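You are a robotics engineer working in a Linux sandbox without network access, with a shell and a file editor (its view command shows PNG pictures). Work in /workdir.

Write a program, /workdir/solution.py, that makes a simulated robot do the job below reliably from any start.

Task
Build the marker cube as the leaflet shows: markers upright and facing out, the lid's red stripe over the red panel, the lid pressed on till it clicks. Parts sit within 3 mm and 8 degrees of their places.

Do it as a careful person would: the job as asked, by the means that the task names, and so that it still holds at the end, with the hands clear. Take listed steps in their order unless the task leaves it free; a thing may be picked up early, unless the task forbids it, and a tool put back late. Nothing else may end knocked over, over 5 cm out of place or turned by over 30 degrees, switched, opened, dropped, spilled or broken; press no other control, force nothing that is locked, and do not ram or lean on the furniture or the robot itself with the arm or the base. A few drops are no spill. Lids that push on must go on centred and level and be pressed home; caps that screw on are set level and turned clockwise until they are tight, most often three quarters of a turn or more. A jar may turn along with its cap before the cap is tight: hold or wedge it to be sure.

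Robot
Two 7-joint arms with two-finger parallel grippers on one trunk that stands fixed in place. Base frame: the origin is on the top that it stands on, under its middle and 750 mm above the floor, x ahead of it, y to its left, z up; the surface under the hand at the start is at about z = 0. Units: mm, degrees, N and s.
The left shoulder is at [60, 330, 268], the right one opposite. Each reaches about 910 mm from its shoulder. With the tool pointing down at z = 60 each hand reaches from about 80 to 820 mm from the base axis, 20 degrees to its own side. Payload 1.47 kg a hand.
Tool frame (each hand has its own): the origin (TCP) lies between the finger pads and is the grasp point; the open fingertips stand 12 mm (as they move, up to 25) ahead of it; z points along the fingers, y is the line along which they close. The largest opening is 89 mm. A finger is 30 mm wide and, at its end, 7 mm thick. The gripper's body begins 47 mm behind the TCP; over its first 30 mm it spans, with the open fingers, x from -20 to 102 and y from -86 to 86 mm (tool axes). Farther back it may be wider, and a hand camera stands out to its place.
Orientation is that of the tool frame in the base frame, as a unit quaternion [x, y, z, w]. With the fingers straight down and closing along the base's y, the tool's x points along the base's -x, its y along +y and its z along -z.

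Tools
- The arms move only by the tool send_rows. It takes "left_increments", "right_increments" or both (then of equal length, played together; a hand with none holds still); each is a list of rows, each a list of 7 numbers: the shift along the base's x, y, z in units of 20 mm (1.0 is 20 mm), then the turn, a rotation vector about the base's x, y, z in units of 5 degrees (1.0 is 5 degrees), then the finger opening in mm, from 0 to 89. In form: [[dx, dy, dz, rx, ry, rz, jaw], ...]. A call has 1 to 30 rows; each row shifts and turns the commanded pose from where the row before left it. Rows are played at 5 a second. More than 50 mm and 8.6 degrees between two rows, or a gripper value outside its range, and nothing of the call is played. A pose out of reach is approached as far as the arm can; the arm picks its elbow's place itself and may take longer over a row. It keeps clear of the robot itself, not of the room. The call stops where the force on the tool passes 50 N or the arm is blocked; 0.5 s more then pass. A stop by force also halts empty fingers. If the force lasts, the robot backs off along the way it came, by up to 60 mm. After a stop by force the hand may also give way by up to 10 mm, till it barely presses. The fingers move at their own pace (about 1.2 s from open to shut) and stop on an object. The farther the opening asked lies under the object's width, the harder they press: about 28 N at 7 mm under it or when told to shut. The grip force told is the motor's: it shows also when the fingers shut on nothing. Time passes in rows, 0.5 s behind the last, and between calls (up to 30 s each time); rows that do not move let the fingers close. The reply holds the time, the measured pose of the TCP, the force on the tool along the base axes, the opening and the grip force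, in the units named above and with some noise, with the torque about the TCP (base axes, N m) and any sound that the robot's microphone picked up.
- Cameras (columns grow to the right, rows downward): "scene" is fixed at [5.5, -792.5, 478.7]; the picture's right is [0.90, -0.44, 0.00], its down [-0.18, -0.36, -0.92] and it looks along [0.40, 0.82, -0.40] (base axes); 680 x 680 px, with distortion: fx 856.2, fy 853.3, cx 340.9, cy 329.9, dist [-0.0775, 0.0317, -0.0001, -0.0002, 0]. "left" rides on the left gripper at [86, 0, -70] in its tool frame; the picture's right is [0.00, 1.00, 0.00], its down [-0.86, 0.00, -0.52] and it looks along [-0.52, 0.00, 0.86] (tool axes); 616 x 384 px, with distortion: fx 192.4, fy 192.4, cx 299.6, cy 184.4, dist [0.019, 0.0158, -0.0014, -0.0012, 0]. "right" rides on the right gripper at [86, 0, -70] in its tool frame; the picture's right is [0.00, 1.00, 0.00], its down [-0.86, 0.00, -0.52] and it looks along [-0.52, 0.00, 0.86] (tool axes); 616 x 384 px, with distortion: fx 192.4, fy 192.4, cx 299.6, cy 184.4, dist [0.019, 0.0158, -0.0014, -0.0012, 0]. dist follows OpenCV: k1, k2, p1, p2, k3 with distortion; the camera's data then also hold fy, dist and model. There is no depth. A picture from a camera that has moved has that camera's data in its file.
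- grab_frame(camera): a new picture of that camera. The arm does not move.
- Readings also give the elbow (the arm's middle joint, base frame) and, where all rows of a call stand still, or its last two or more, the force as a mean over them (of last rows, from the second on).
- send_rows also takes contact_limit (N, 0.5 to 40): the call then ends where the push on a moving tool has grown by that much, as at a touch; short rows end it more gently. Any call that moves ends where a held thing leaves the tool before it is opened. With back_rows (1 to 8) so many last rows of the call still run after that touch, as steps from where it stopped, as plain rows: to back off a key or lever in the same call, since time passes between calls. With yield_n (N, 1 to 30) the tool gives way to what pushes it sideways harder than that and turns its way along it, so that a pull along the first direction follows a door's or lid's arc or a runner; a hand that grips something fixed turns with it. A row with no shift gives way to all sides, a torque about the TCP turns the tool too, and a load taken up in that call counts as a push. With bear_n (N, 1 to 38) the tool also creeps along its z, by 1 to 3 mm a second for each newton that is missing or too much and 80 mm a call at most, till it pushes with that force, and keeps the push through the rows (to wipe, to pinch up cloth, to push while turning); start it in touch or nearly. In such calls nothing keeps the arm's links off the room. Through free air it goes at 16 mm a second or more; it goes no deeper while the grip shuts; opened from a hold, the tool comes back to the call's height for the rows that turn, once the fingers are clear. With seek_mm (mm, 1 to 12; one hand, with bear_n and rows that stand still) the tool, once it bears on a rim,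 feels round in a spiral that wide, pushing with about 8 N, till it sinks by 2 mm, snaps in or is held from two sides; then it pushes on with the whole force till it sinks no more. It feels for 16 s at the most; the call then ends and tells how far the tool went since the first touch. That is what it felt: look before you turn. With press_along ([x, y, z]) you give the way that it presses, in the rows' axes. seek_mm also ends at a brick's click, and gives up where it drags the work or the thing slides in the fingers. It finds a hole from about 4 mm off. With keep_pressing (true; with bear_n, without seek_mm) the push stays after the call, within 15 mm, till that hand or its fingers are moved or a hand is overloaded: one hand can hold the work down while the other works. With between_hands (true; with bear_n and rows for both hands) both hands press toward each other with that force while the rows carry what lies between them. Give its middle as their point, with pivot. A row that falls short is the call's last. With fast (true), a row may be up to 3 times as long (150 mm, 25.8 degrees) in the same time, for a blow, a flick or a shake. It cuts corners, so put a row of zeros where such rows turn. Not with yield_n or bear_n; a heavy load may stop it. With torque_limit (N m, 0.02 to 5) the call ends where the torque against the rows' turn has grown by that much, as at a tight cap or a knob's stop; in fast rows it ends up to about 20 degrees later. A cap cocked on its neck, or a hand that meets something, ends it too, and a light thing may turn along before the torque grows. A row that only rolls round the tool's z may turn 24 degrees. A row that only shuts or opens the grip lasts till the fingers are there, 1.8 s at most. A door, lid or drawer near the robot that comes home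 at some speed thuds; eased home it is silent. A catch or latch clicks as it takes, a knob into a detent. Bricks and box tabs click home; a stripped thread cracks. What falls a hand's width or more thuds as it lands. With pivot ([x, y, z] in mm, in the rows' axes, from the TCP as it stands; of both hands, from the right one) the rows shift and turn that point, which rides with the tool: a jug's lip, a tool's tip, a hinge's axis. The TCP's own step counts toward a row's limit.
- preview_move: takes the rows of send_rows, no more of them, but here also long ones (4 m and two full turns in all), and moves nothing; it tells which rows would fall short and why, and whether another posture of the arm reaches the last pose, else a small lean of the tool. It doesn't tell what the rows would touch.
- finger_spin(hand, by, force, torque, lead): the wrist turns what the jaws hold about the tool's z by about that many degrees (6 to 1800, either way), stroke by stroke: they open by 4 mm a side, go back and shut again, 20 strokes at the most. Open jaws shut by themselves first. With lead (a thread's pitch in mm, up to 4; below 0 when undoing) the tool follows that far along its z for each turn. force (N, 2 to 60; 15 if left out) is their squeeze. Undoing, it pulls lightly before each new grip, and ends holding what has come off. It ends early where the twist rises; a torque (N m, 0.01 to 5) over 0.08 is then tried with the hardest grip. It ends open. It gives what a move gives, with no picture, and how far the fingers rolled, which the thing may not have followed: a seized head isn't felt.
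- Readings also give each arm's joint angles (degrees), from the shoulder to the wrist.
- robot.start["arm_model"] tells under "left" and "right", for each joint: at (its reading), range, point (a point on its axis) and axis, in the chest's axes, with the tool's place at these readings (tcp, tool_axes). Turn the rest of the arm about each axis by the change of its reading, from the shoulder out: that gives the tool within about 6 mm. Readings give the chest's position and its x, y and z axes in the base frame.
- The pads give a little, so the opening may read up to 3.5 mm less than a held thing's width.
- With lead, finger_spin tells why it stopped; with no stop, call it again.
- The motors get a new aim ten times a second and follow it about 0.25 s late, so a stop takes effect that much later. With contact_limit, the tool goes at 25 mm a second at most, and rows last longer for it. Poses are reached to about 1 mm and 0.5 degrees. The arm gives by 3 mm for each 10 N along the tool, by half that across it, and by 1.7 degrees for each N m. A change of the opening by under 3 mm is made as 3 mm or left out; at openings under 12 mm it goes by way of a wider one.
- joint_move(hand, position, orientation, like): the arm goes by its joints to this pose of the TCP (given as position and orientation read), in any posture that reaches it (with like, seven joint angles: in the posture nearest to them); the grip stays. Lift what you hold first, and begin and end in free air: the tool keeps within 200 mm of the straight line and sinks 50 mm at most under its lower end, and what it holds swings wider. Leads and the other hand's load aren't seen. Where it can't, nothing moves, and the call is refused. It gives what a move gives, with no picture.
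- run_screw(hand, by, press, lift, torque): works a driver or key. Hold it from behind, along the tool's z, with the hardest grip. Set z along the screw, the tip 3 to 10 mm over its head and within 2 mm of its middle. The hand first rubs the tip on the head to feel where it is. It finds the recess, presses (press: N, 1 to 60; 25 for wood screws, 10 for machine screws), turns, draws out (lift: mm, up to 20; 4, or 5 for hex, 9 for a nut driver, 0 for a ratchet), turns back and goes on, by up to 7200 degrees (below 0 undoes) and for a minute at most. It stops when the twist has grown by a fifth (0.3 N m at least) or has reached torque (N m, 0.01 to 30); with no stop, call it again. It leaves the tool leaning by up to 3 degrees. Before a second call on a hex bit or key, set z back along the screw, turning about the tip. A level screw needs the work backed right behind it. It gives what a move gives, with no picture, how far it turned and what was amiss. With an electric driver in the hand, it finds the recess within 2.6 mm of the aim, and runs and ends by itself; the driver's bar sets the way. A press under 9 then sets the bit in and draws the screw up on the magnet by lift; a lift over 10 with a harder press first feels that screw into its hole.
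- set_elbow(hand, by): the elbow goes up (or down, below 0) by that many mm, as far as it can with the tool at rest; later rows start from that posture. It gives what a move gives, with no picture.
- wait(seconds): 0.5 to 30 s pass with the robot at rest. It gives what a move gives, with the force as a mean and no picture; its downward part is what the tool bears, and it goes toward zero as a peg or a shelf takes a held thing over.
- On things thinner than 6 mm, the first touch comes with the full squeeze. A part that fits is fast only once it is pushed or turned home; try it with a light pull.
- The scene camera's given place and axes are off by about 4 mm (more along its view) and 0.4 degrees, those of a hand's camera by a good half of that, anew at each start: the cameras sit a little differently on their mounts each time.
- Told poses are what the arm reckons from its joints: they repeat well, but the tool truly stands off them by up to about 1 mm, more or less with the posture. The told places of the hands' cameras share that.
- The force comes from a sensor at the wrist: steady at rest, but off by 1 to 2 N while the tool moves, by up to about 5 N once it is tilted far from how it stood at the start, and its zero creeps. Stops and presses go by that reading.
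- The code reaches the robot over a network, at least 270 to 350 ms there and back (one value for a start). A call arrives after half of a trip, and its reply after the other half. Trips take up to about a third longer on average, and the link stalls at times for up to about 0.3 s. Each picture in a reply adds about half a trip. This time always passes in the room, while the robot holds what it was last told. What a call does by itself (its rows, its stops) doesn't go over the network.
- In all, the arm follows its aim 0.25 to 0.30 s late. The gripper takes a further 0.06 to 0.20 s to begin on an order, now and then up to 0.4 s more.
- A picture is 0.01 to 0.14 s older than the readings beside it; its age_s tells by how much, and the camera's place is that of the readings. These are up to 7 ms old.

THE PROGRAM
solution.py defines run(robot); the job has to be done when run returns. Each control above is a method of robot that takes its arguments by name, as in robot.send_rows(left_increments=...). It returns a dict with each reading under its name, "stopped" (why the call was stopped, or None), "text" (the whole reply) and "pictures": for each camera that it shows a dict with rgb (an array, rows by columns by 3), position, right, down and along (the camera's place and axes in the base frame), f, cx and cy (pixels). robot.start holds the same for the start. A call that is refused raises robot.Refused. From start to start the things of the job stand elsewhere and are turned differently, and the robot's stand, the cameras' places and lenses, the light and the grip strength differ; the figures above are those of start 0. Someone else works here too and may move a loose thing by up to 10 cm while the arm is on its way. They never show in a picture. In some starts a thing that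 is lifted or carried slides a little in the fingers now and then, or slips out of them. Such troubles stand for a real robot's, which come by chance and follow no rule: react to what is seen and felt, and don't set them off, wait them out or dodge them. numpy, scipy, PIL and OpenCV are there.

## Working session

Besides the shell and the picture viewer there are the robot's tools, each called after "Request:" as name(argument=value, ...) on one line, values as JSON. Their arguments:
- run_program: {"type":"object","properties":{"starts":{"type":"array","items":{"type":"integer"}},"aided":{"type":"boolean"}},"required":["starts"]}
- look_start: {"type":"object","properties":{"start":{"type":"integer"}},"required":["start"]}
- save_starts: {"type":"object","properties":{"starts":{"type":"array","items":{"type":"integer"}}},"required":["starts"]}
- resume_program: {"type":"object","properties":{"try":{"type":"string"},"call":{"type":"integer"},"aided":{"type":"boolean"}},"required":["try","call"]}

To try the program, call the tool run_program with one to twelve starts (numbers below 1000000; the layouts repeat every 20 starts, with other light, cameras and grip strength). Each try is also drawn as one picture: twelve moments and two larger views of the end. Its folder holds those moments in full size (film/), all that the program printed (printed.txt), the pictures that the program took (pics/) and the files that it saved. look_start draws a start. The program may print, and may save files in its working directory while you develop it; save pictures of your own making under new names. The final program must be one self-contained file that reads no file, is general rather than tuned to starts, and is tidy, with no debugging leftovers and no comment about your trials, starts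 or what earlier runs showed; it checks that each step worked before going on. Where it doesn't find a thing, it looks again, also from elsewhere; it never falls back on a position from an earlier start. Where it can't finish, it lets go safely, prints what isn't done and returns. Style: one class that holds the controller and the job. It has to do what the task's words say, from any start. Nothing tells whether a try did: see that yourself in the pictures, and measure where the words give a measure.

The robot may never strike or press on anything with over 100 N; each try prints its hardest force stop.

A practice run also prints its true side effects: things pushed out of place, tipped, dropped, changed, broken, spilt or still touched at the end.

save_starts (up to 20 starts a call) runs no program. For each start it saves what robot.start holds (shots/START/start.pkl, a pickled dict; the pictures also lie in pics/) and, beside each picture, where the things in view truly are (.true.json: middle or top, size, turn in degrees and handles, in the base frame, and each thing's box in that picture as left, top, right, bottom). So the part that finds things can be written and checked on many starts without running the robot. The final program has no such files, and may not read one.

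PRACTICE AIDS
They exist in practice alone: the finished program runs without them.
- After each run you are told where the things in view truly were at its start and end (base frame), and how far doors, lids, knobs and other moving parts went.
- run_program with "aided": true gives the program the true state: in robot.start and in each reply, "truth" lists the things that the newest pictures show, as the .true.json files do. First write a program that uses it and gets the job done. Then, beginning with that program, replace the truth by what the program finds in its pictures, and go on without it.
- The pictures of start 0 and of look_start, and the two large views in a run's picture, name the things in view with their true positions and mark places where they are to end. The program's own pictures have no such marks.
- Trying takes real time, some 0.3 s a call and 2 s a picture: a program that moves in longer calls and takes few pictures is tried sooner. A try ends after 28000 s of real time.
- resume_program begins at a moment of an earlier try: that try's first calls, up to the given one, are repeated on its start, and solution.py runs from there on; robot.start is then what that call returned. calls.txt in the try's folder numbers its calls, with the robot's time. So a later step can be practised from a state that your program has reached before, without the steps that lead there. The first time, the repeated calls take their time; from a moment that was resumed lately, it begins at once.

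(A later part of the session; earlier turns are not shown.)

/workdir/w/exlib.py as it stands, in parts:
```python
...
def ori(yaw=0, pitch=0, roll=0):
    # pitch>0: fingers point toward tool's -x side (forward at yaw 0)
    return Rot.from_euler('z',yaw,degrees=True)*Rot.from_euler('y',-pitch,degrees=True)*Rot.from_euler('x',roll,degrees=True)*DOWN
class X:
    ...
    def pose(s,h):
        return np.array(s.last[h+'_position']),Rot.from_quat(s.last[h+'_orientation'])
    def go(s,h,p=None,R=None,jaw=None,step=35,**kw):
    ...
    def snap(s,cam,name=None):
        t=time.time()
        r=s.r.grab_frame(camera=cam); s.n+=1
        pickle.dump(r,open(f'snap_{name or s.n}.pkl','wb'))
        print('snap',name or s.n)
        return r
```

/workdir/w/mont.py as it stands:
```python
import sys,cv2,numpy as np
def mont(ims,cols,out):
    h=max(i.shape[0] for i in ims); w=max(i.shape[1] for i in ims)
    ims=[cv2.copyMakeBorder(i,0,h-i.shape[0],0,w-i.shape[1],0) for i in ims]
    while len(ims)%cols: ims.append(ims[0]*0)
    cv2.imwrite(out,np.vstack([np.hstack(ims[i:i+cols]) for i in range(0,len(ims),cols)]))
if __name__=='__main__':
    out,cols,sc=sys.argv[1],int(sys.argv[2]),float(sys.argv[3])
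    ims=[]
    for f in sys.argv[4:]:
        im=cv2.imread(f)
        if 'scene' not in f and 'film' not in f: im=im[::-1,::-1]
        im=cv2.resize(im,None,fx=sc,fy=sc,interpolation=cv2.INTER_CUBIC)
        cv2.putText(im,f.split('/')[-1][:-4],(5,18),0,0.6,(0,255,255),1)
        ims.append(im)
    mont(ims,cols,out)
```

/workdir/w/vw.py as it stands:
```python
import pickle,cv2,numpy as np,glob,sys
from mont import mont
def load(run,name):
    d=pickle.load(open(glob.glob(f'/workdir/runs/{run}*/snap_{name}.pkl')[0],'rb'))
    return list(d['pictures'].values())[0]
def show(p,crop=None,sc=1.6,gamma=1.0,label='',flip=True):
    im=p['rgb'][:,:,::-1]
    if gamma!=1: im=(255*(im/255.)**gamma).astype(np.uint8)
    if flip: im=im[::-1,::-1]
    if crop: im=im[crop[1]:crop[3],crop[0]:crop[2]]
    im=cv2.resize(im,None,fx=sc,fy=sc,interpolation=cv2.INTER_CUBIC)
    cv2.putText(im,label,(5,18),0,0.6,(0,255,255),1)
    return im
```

View /workdir/w/a.png

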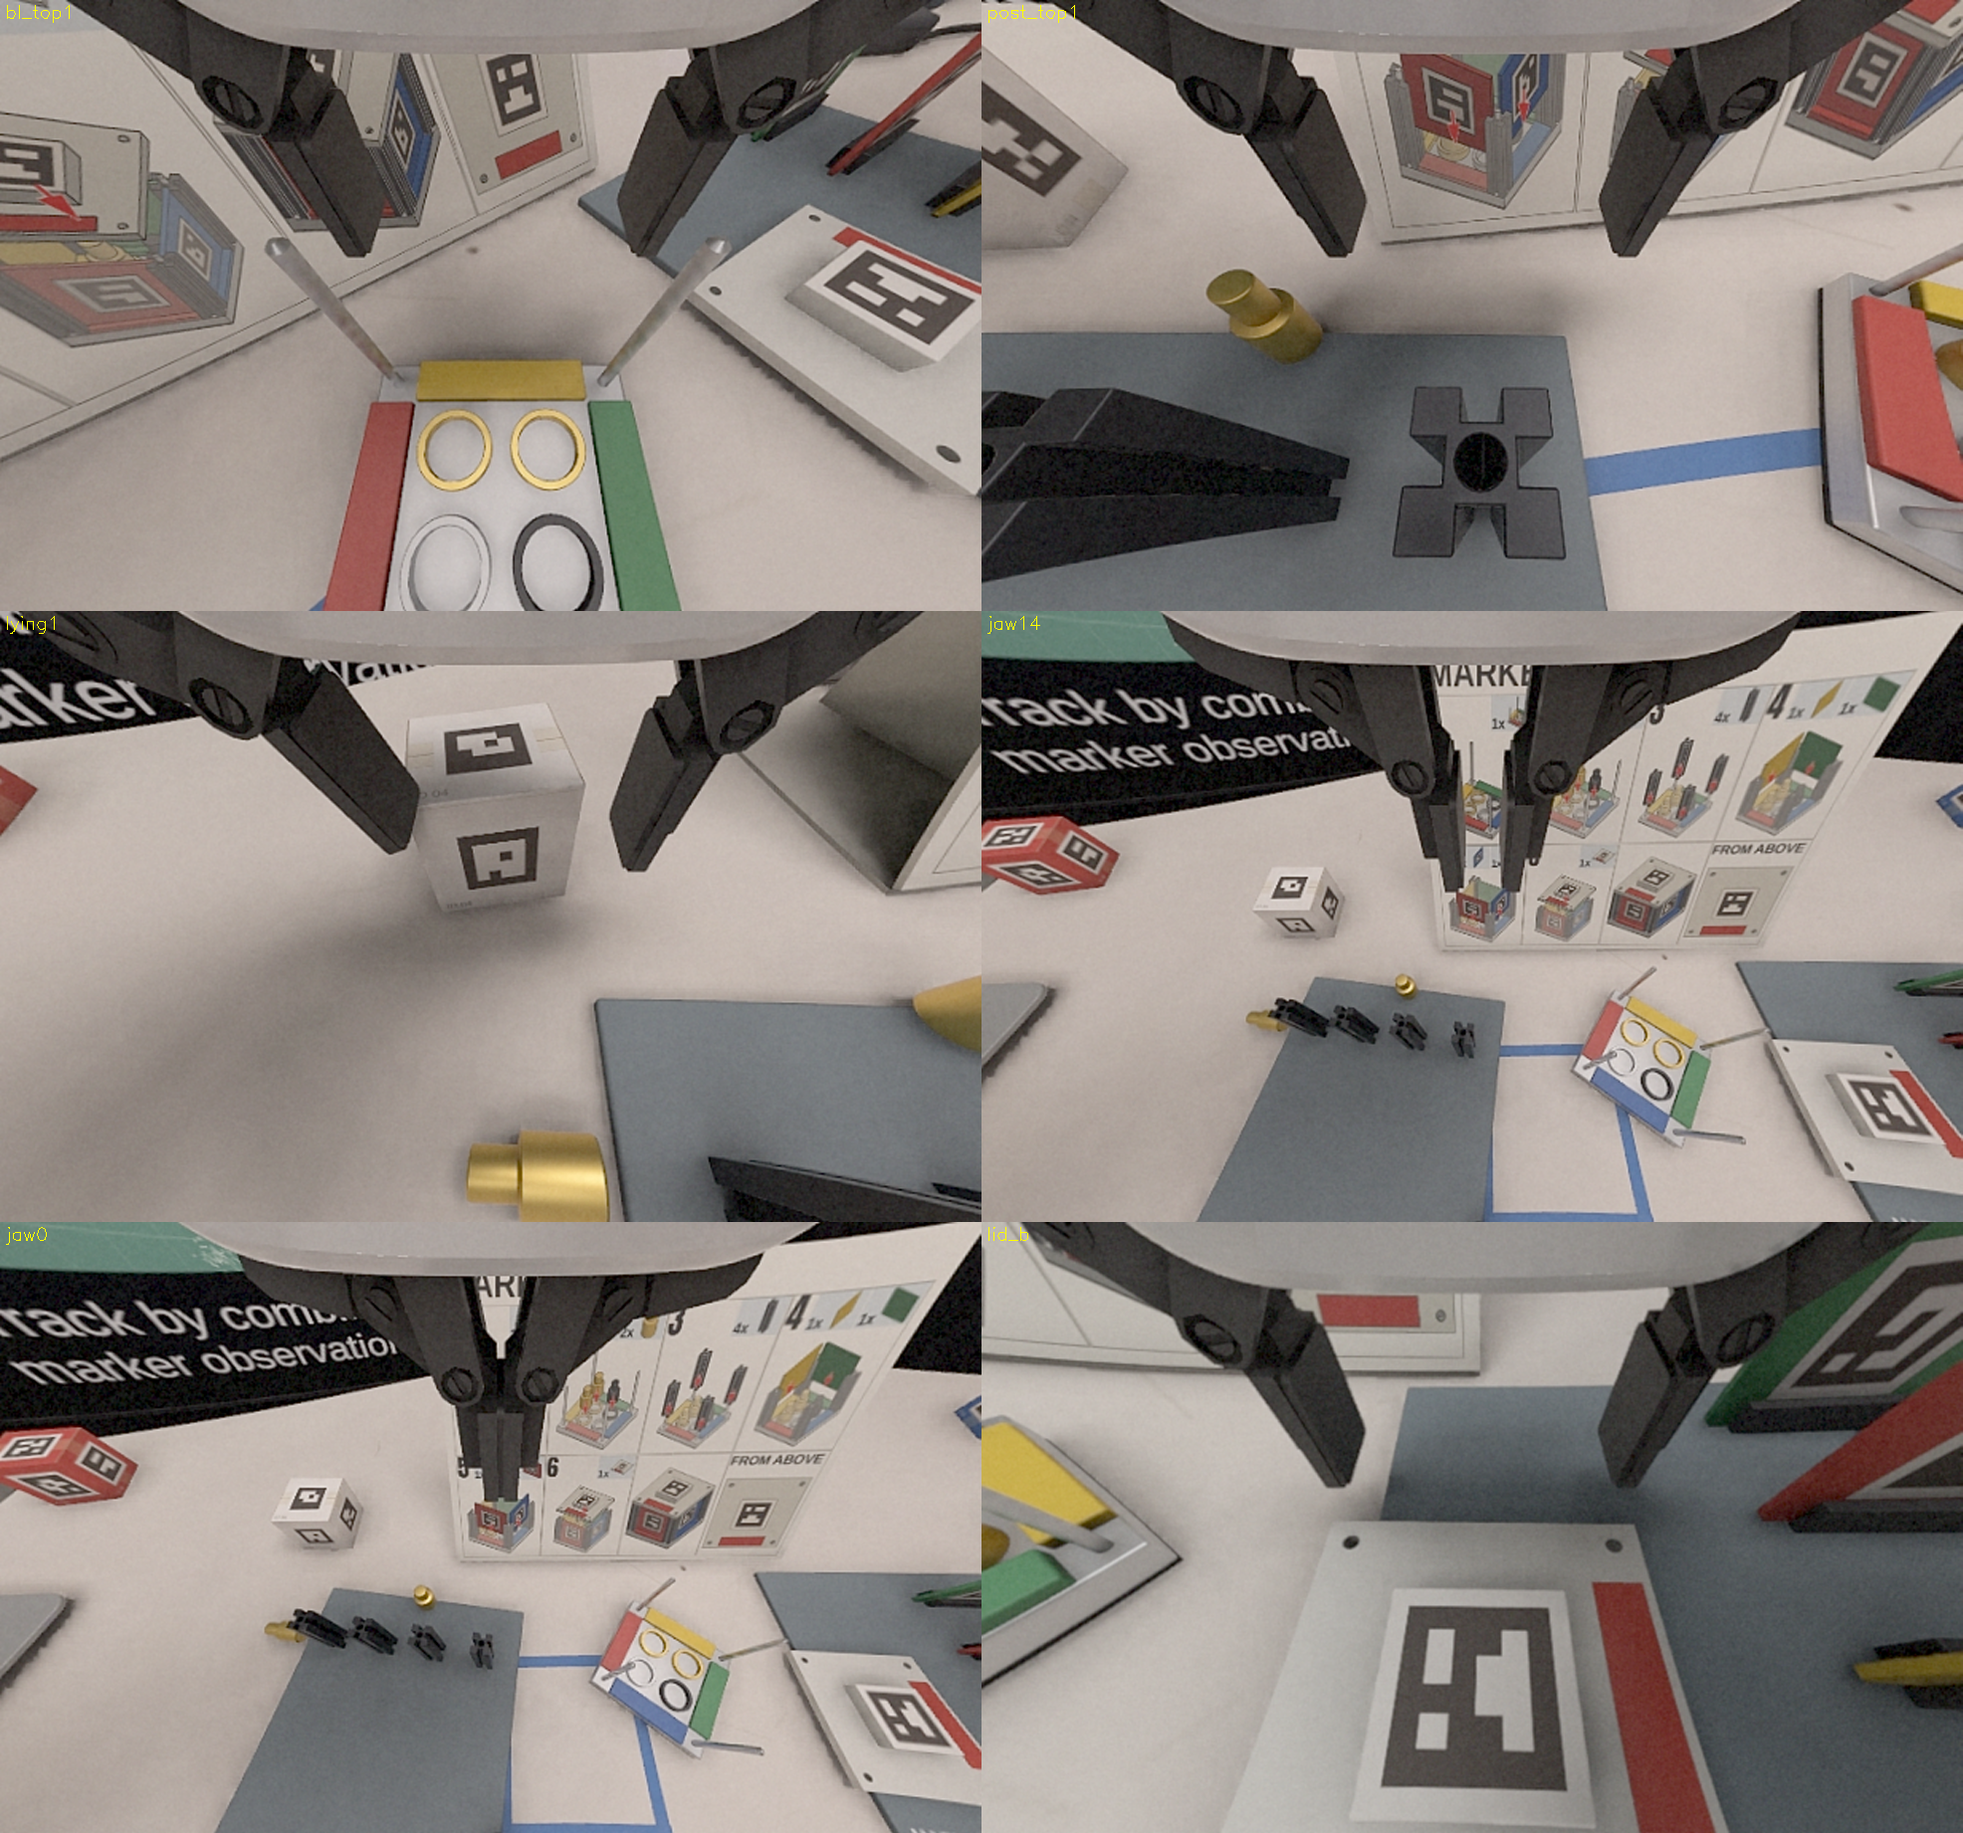

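```bash
cd /workdir; grep -E "^(left|right)" runs/003_start0/printed.txt | sed -E 's/got.*ae/ae/; s/F \[.*J/J/' | sed -n '2,26p;44,60p'; python3 - <<'E'
import pickle,numpy as np
for s in range(20):
    d=pickle.load(open(f'shots/{s}/start.pkl','rb'))
    print(s,np.round(d['left_joint angles']).astype(int),np.round(d['right_joint angles']).astype(int),d['chest position'],d['arm_model']['left']['point'][0],d['left_orientation'],d['pictures']['left']['f'],d['pictures']['right']['f'],d['pictures']['right']['cx'],d['pictures']['right']['dist'][:2])
E
```

```text
left 3.2 [330. 200. 300.] ae 0.2 J [  38  -36   -9  137   -6   79 -148]
left 5.3 [330.  31. 200.] ae 0.2 J [  46  -11    2  133    0   58 -132]
left 6.8 [321.  31. 125.] ae 0.1 J [  46   -5    3  141    0   44 -131]
left 9.2 [316.   15.7 125. ] ae 0.2 J [  48   -3    3  139    0   44 -166]
left 13.6 [299.1   5.3 125. ] ae 0.2 J [ 144  -53  -82  135  -57   70 -165]
left 15.8 [279.7  10.  125. ] ae 20.9 J [ 157 -102  -68  134  -84  114 -176]
left 17.4 [269.3  26.9 125. ] ae 65.6 J [ 160 -107  -65  134  -87  119 -176]
left 18.9 [279.7  10.  125. ] ae 21.0 J [ 160 -107  -65  134  -88  120 -176]
left 21.5 [308.    8.5 125. ] ae 0.4 J [ 154  -95  -71  132  -81  107 -134]
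left 24.4 [321.  31. 125.] ae 0.3 J [148 -93 -72 134 -80 105 -77]
left 26.6 [317.5  44.  125. ] ae 0.4 J [146 -91 -72 136 -78 104 -48]
left 28.9 [310.3  52.  125. ] ae 0.2 J [143 -89 -72 138 -76 101 -24]
left 31.7 [330.  31. 160.] ae 0.4 J [150 -91 -67 130 -76 108 -78]
left 33.6 [259.4  56.9 125. ] ae 0.5 J [ 145  -94  -70  145  -76  105 -106]
left 35.7 [364.6 -19.5 130. ] ae 0.3 J [ 158  -90  -74  119  -82  104 -117]
left 37.5 [364.6 -19.5  80. ] ae 0.3 J [ 157  -93  -80  122  -87  101 -118]
left 39.5 [364.6 -19.5 150. ] ae 0.1 J [ 159  -89  -71  118  -80  106 -117]
left 43.0 [390. 208. 200.] ae 0.5 J [ 121  -95  -57  135  -70  116 -109]
left 44.8 [380.3 209.4  90. ] ae 0.3 J [ 111  -96  -76  146  -82  103 -112]
left 46.5 [385.2 208.7  60. ] ae 0.5 J [ 110  -98  -81  146  -87  101 -112]
left 49.5 [390. 208. 200.] ae 0.4 J [ 117  -89  -59  136  -67  110 -111]
left 52.6 [415.3 437.4 150. ] ae 0.4 J [  83  -97  -66  136  -77  112 -148]
left 54.5 [435.1 434.6  50. ] ae 3.8 J [  80  -93  -81  139  -89   99 -148]
left 57.7 [420. 440. 220.] ae 3.9 J [  83  -87  -62  130  -65  109 -151]
left 60.2 [330. 200. 300.] ae 0.4 J [ 102  -63  -45  133  -40  100 -110]
right 93.2 [279.7  10.  125. ] ae 0.3 J [ 80  -3 -23 139  -2  45   4]
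right 95.8 [269.3  26.9 125. ] ae 0.2 J [ 78  -2 -18 138  -1  44  51]
right 98.3 [279.7  10.  125. ] ae 0.3 J [ 76  -4 -19 139  -2  44   4]
right 101.5 [308.    8.5 125. ] ae 0.4 J [ 74  -1 -20 136   0  44 -66]
right 104.5 [321.  31. 125.] ae 0.4 J [  71    4  -17  131    1   45 -127]
right 106.7 [317.5  44.  125. ] ae 0.2 J [  69    5  -14  129    2   46 -156]
right 109.0 [310.3  52.  125. ] ae 0.4 J [  42    6   15  128   -3   46 -175]
right 111.8 [330.  31. 200.] ae 0.3 J [  40   -2   13  124    1   58 -128]
right 114.1 [ 284. -161.  105.] ae 0.4 J [  35  -26    3  164    2   42 -145]
right 116.6 [ 276.4 -179.4  105. ] ae 0.7 J [  26  -30   10  167    7   44 -105]
right 119.1 [ 258. -187.  105.] ae 0.4 J [ 20 -37  19 170  15  47 -65]
right 121.6 [ 239.6 -179.4  105. ] ae 0.5 J [ 15 -43  30 171  26  52 -24]
right 124.2 [ 232. -161.  105.] ae 0.3 J [ 10 -46  41 169  36  54  18]
right 126.5 [ 324. -308.  130.] ae 0.5 J [-15 -36  21 164  16  51  -8]
right 129.1 [ 317. -291.  130.] ae 0.8 J [ -4 -37  14 166  11  51 -45]
right 131.7 [ 300. -284.  130.] ae 0.4 J [  7 -40   4 168   4  52 -82]
right 134.2 [ 283. -291.  130.] ae 0.1 J [  15  -46   -6  171   -5   55 -121]
0 [  37  -23  -16  122   -6   80 -156] [  83  -20  -51  120  -16   74 -141] [0.0, -0.0, 268.0] [60.0, 330.0, 0.0] [0.0, 1.0, 0.0, 0.0] 192.4 192.4 299.6 [0.019  0.0158]
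1 [  61  -21  -21  116   -7   83 -139] [  62  -36  -25  126  -14   88 -138] [0.2, -0.2, 267.9] [60.0, 330.0, 0.0] [0.001, 1.0, -0.001, 0.0] 192.4 192.4 299.6 [0.019  0.0158]
2 [  34   -6   -5  118   -1   69 -151] [  80  -31  -61  125  -28   74 -148] [0.0, -0.1, 267.9] [60.0, 330.0, 0.0] [0.001, 1.0, 0.0, 0.001] 192.4 192.4 299.6 [0.019  0.0158]
3 [-33 -21   4 122   1  78 150] [  19   20   21   82   -7   79 -139] [-0.1, -0.0, 268.2] [60.0, 330.0, 0.0] [0.0, 1.0, 0.0, 0.001] 192.4 192.4 299.6 [0.019  0.0158]
4 [  63  -33  -26  126  -14   84 -137] [  30   -4    0  118    0   66 -150] [-0.0, 0.1, 268.1] [60.0, 330.0, 0.0] [0.0, 1.0, 0.0, 0.001] 192.4 192.4 299.6 [0.019  0.0158]
5 [  84  -39  -47  121  -28   88 -136] [  42  -13   -4  118   -1   75 -141] [-0.2, 0.1, 268.0] [60.0, 330.0, 0.0] [0.001, 1.0, 0.001, 0.0] 192.4 192.4 299.6 [0.019  0.0158]
6 [-30 -20  12 117   4  82 161] [  36   12    6   84   -2   84 -137] [-0.1, 0.1, 267.9] [60.0, 330.0, 0.0] [0.001, 1.0, 0.0, 0.001] 192.4 192.4 299.6 [0.019  0.0158]
7 [  82  -40  -49  128  -30   82 -135] [  41  -13   -2  112    0   80 -141] [0.1, 0.0, 267.9] [60.0, 330.0, 0.0] [-0.001, 1.0, 0.001, 0.001] 192.4 192.4 299.6 [0.019  0.0158]
8 [  66  -42  -38  127  -24   88 -143] [  50  -16  -11  115   -3   81 -141] [0.1, -0.0, 268.0] [60.0, 330.0, 0.0] [0.0, 1.0, 0.0, 0.0] 192.4 192.4 299.6 [0.019  0.0158]
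9 [  35  -10    5  111    1   79 -141] [-95 -66  48 121  46 108 127] [-0.1, 0.0, 268.1] [60.0, 330.0, 0.0] [0.0, 1.0, 0.0, 0.0] 192.4 192.4 299.6 [0.019  0.0158]
10 [  68  -23  -47  115  -16   81 -155] [  62  -22  -23  119   -8   81 -138] [0.0, -0.1, 267.9] [60.0, 330.0, 0.0] [0.001, 1.0, -0.001, 0.0] 192.4 192.4 299.6 [0.019  0.0158]
11 [  61  -23  -22  120   -9   81 -138] [  61  -23  -23  120   -9   82 -138] [0.1, -0.1, 268.0] [60.0, 330.0, 0.0] [0.0, 1.0, 0.0, 0.0] 192.4 192.4 299.6 [0.019  0.0158]
12 [  37  -23  -16  126   -6   77 -156] [  47  -20  -11  122   -4   78 -142] [0.0, -0.0, 268.0] [60.0, 330.0, 0.0] [0.0, 1.0, 0.0, 0.0] 192.4 192.4 299.6 [0.019  0.0158]
13 [  53  -32  -18  126  -10   85 -142] [  62  -24  -23  121   -9   81 -138] [0.3, -0.1, 267.9] [60.0, 330.0, 0.0] [0.001, 1.0, 0.001, -0.001] 192.4 192.4 299.6 [0.019  0.0158]
14 [  38  -18  -16  130   -5   68 -155] [  81  -30  -48  122  -22   79 -139] [-0.1, -0.1, 267.9] [60.0, 330.0, 0.0] [0.001, 1.0, 0.0, 0.0] 192.4 192.4 299.6 [0.019  0.0158]
15 [  77  -31  -48  130  -24   74 -140] [  60  -22  -22  117   -8   83 -139] [-0.1, -0.0, 268.0] [60.0, 330.0, 0.0] [0.001, 1.0, 0.0, 0.001] 192.4 192.4 299.6 [0.019  0.0158]
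16 [  34  -32  -18  134  -10   77 -159] [  49  -18  -12  116   -4   81 -141] [0.1, -0.2, 268.0] [60.0, 330.0, 0.0] [-0.001, 1.0, -0.001, 0.001] 192.4 192.4 299.6 [0.019  0.0158]
17 [  42  -10  -14  117   -3   73 -151] [  77  -38  -46  129  -27   81 -138] [-0.1, 0.1, 268.1] [60.0, 330.0, 0.0] [0.0, 1.0, 0.0, 0.0] 192.4 192.4 299.6 [0.019  0.0158]
18 [  83  -40  -47  123  -28   87 -135] [  45  -14   -7  118   -2   76 -141] [0.0, 0.1, 267.9] [60.0, 330.0, 0.0] [0.0, 1.0, 0.0, 0.001] 192.4 192.4 299.6 [0.019  0.0158]
19 [  40   -9  -12  121   -2   68 -151] [  82  -27  -51  127  -22   72 -139] [-0.0, -0.2, 268.1] [60.0, 330.0, 0.0] [0.0, 1.0, 0.0, 0.0] 192.4 192.4 299.6 [0.019  0.0158]
```

```bash
cd /workdir
cd w; cat > rect.py <<'E'
from vw import *
def proj(p,P):
    R=np.array([p['right'],p['down'],p['along']]); q=(P-p['position'])@R.T
    x=q[...,0]/q[...,2]; y=q[...,1]/q[...,2]; k1,k2,p1,p2,k3=p['dist']; r2=x*x+y*y; g=1+k1*r2+k2*r2*r2
    return np.stack([p['f']*(x*g+2*p1*x*y+p2*(r2+2*x*x))+p['cx'],p['fy']*(y*g+p1*(r2+2*y*y)+2*p2*x*y)+p['cy']],-1)
def rect(p,o,u,v,half,sc,grid=10,gamma=0.6):
    o,u,v=map(lambda a:np.array(a,float),(o,u,v))
    a=(np.arange(int(2*half*sc))+0.5)/sc-half
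    A,B=np.meshgrid(a,-a); px=proj(p,o+A[...,None]*u+B[...,None]*v).astype(np.float32)
    im=cv2.remap(p['rgb'][:,:,::-1],px[...,0],px[...,1],cv2.INTER_CUBIC)
    im=(255*(im/255.)**gamma).astype(np.uint8)
    ov=im.copy()
    for g in np.arange(-(half//grid)*grid,half,grid):
        k=int((g+half)*sc); cv2.line(ov,(k,0),(k,im.shape[0]),(255,0,255),1); cv2.line(ov,(0,k),(im.shape[1],k),(255,0,255),1)
        cv2.putText(ov,'%g'%g,(k+2,12),0,0.4,(0,0,0),1);cv2.putText(ov,'%g'%-g,(2,k-2),0,0.4,(0,0,0),1)
    return cv2.addWeighted(im,0.6,ov,0.4,0)
def ax(y): y=np.radians(y); return [np.cos(y),np.sin(y),0],[-np.sin(y),np.cos(y),0]
E
python3 -c "
from rect import *
mont([rect(load('003','bl_top0'),[295,31,18],*ax(144),65,5),rect(load('003','post_top1'),[305,220,88],*ax(-98),13,25,2),rect(load('003','lid_b'),[258,-161,29],*ax(-1),65,5),rect(load('003','lid_a'),[258,-161,17],*ax(-1),65,5),
rect(load('003','pan_0'),[208,-308,45],[0,-1,0],[0,0,1],50,6.5),rect(load('003','lying1'),[340,448,11],*ax(-8),26,12.5,4)],3,'a.png')
for n in ('lid_b','pan_0','pan_-180'):
  p=load('003',n)
  for dn in ('DICT_4X4_50','DICT_4X4_1000'):
    det=cv2.aruco.ArucoDetector(cv2.aruco.getPredefinedDictionary(getattr(cv2.aruco,dn)))
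    print(n,dn,det.detectMarkers(p['rgb'])[1])
"
```

```text
lid_b DICT_4X4_50 None
lid_b DICT_4X4_1000 None
pan_0 DICT_4X4_50 None
pan_0 DICT_4X4_1000 None
pan_-180 DICT_4X4_50 None
pan_-180 DICT_4X4_1000 None
```

View /workdir/w/a.png

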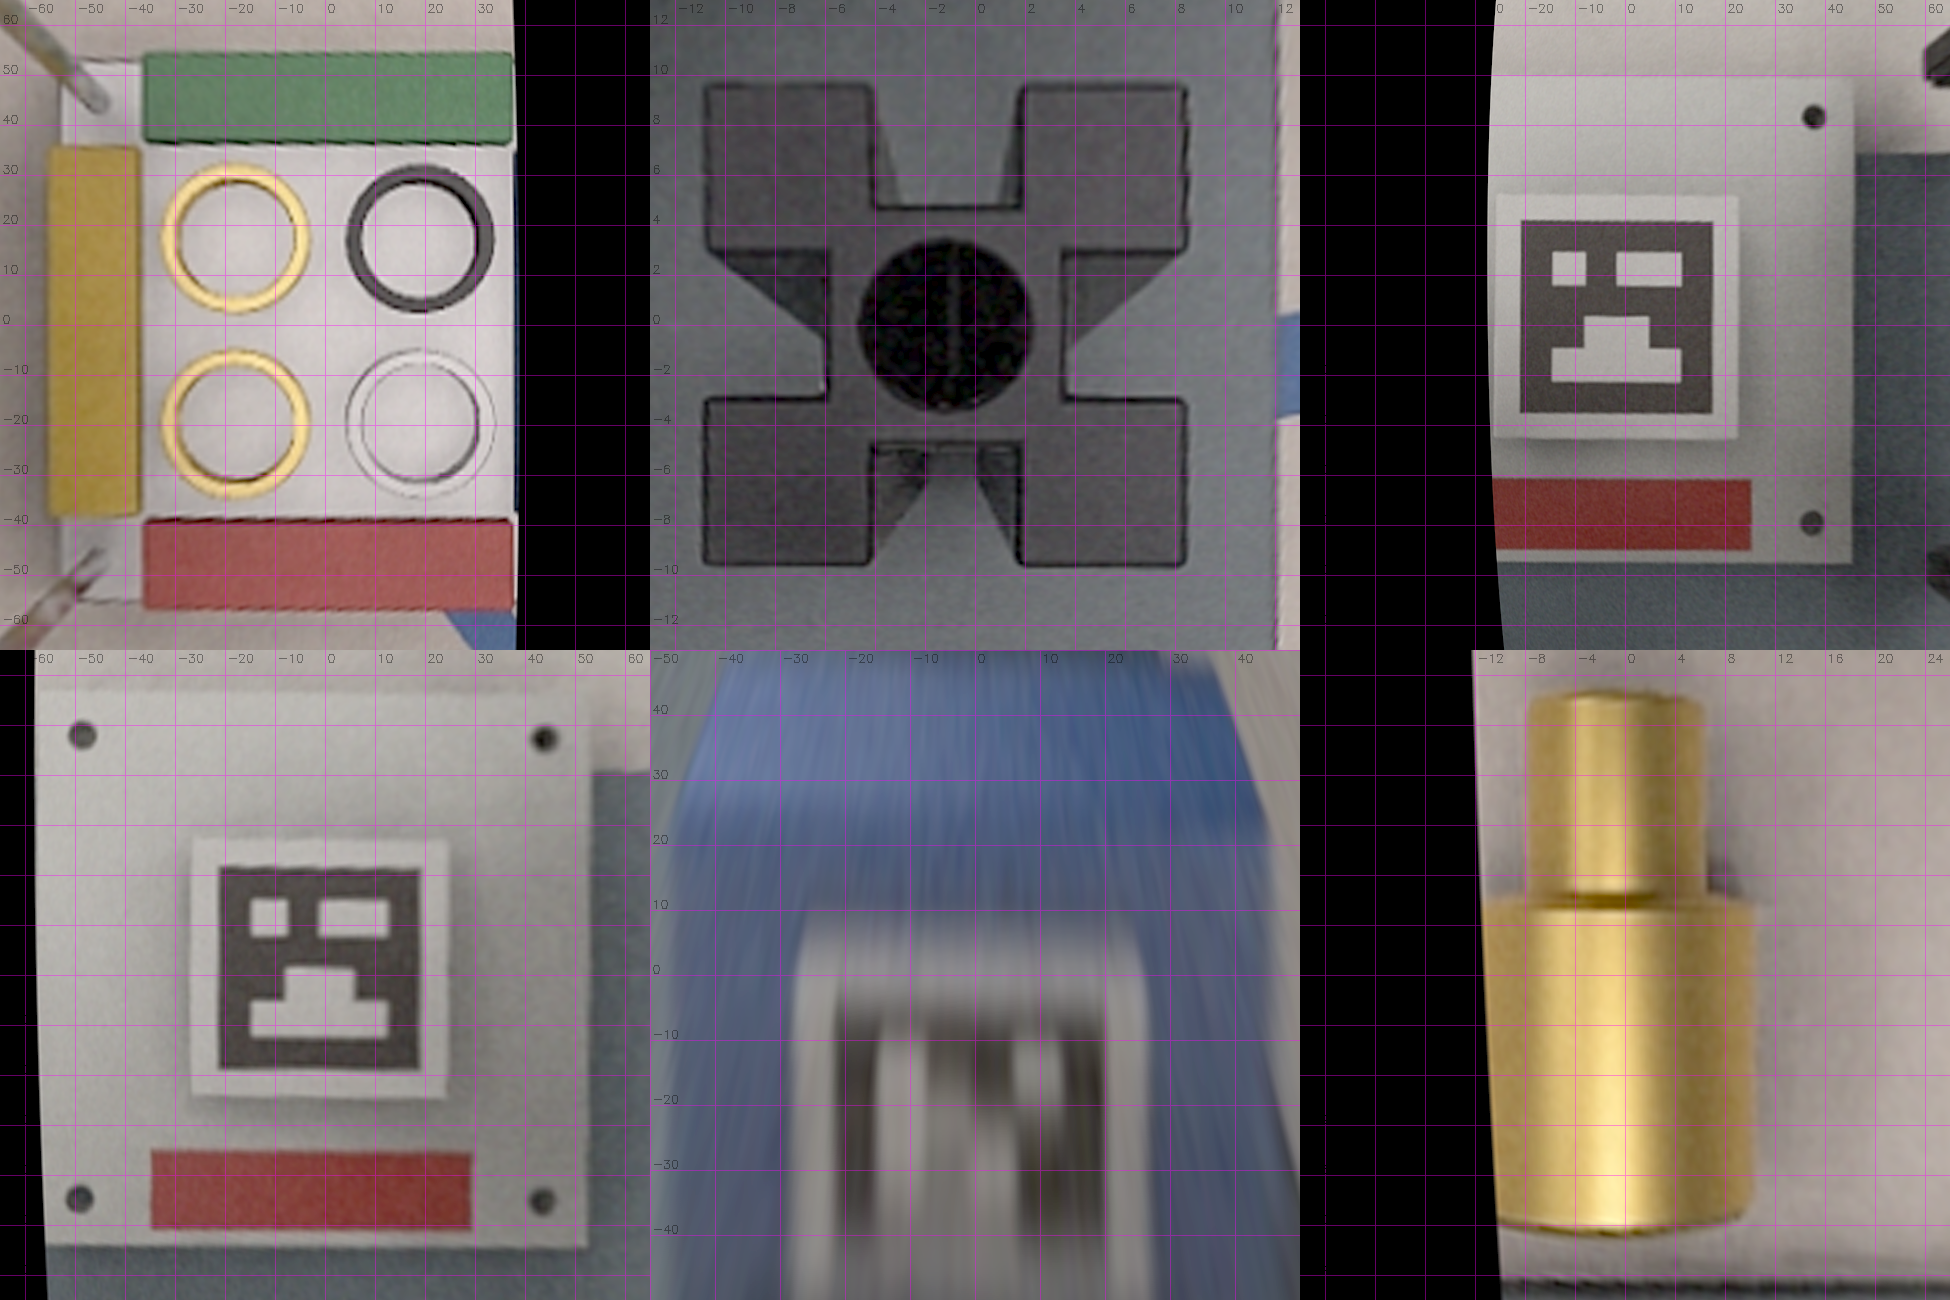

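```bash
cd /workdir
cat > w/e3.py <<'E'
def run(robot):
    x=X(robot)
    S={'left':np.array([60,330]),'right':np.array([60,-330])}
    def like(h,p,yaw):
        az=np.degrees(np.arctan2(*(np.array(p[:2])-S[h])[::-1])); tau=(yaw-az)%360-180; s=1 if h=='right' else -1
        return [float(v) for v in (s*az,-20,0,130,0,70,-s*tau)]
    def jm(h,p,yaw,pitch=0):
        t=time.time()
        try:
            x.last=robot.joint_move(hand=h,position=[float(v) for v in p],orientation=[float(v) for v in ori(yaw,pitch).as_quat()],like=like(h,p,yaw))
            print('jm',h,x.last['time'],x.last[h+'_position'],x.last[h+'_joint angles'],x.last['stopped'],like(h,p,yaw),'%.1f'%(time.time()-t))
        except robot.Refused as e: print('refused',e)
    pickle.dump(robot.start,open('start.pkl','wb'))
    for h in ('left','right'):
        p,R=x.pose(h); x.go(h,[p[0]-30,p[1],340],R)
    jm('left',[330,400,300],90); jm('right',[330,-330,300],-90)
    x.snap('left','L0'); x.snap('right','R0')
    x.go('left',[330,250,220],ori(90)); x.snap('left','L1')
    x.go('left',[300,420,220],ori(150)); x.snap('left','L2')
    x.go('left',[350,420,300],ori(90))
    x.go('right',[330,-100,220],ori(-60)); x.snap('right','R1')
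    x.go('right',[330,50,220],ori(0)); x.snap('right','R2')
    x.go('right',[250,-300,180],ori(-30,10)); x.snap('right','R3')
    if robot.start['left_position'][0]==409.1:
        x.go('right',[330,-50,220],ori(-60))
        x.last=robot.set_elbow(hand='right',by=100); print(x.last['text'])
        for d in ([.3,0,0,0,0,0],)*4+([-.3,0,0,0,0,0],)*4+([0,1,0,0,0,0],)*3+([0,-1,0,0,0,0],)*2+([0,0,0,.3,0,0],)*3+([0,0,0,0,0,.3],)*3+([0,0,-5,0,0,0],)*3+([0]*6,):
            r=robot.send_rows(right_increments=[[d[0]/20,d[1]/20,d[2]/20,d[3]/5,d[4]/5,d[5]/5,89]])
            print(d,r['right_position'],(Rot.from_quat(r['right_orientation'])*ori(-60).inv()).as_rotvec(degrees=True).round(2))
        print(robot.preview_move(right_increments=[[0,0,-2,0,0,0,89],[-15,-10,0,0,0,0,89]]))
E
cat w/exlib.py w/e3.py > solution.py
```

```text
(no output)
```

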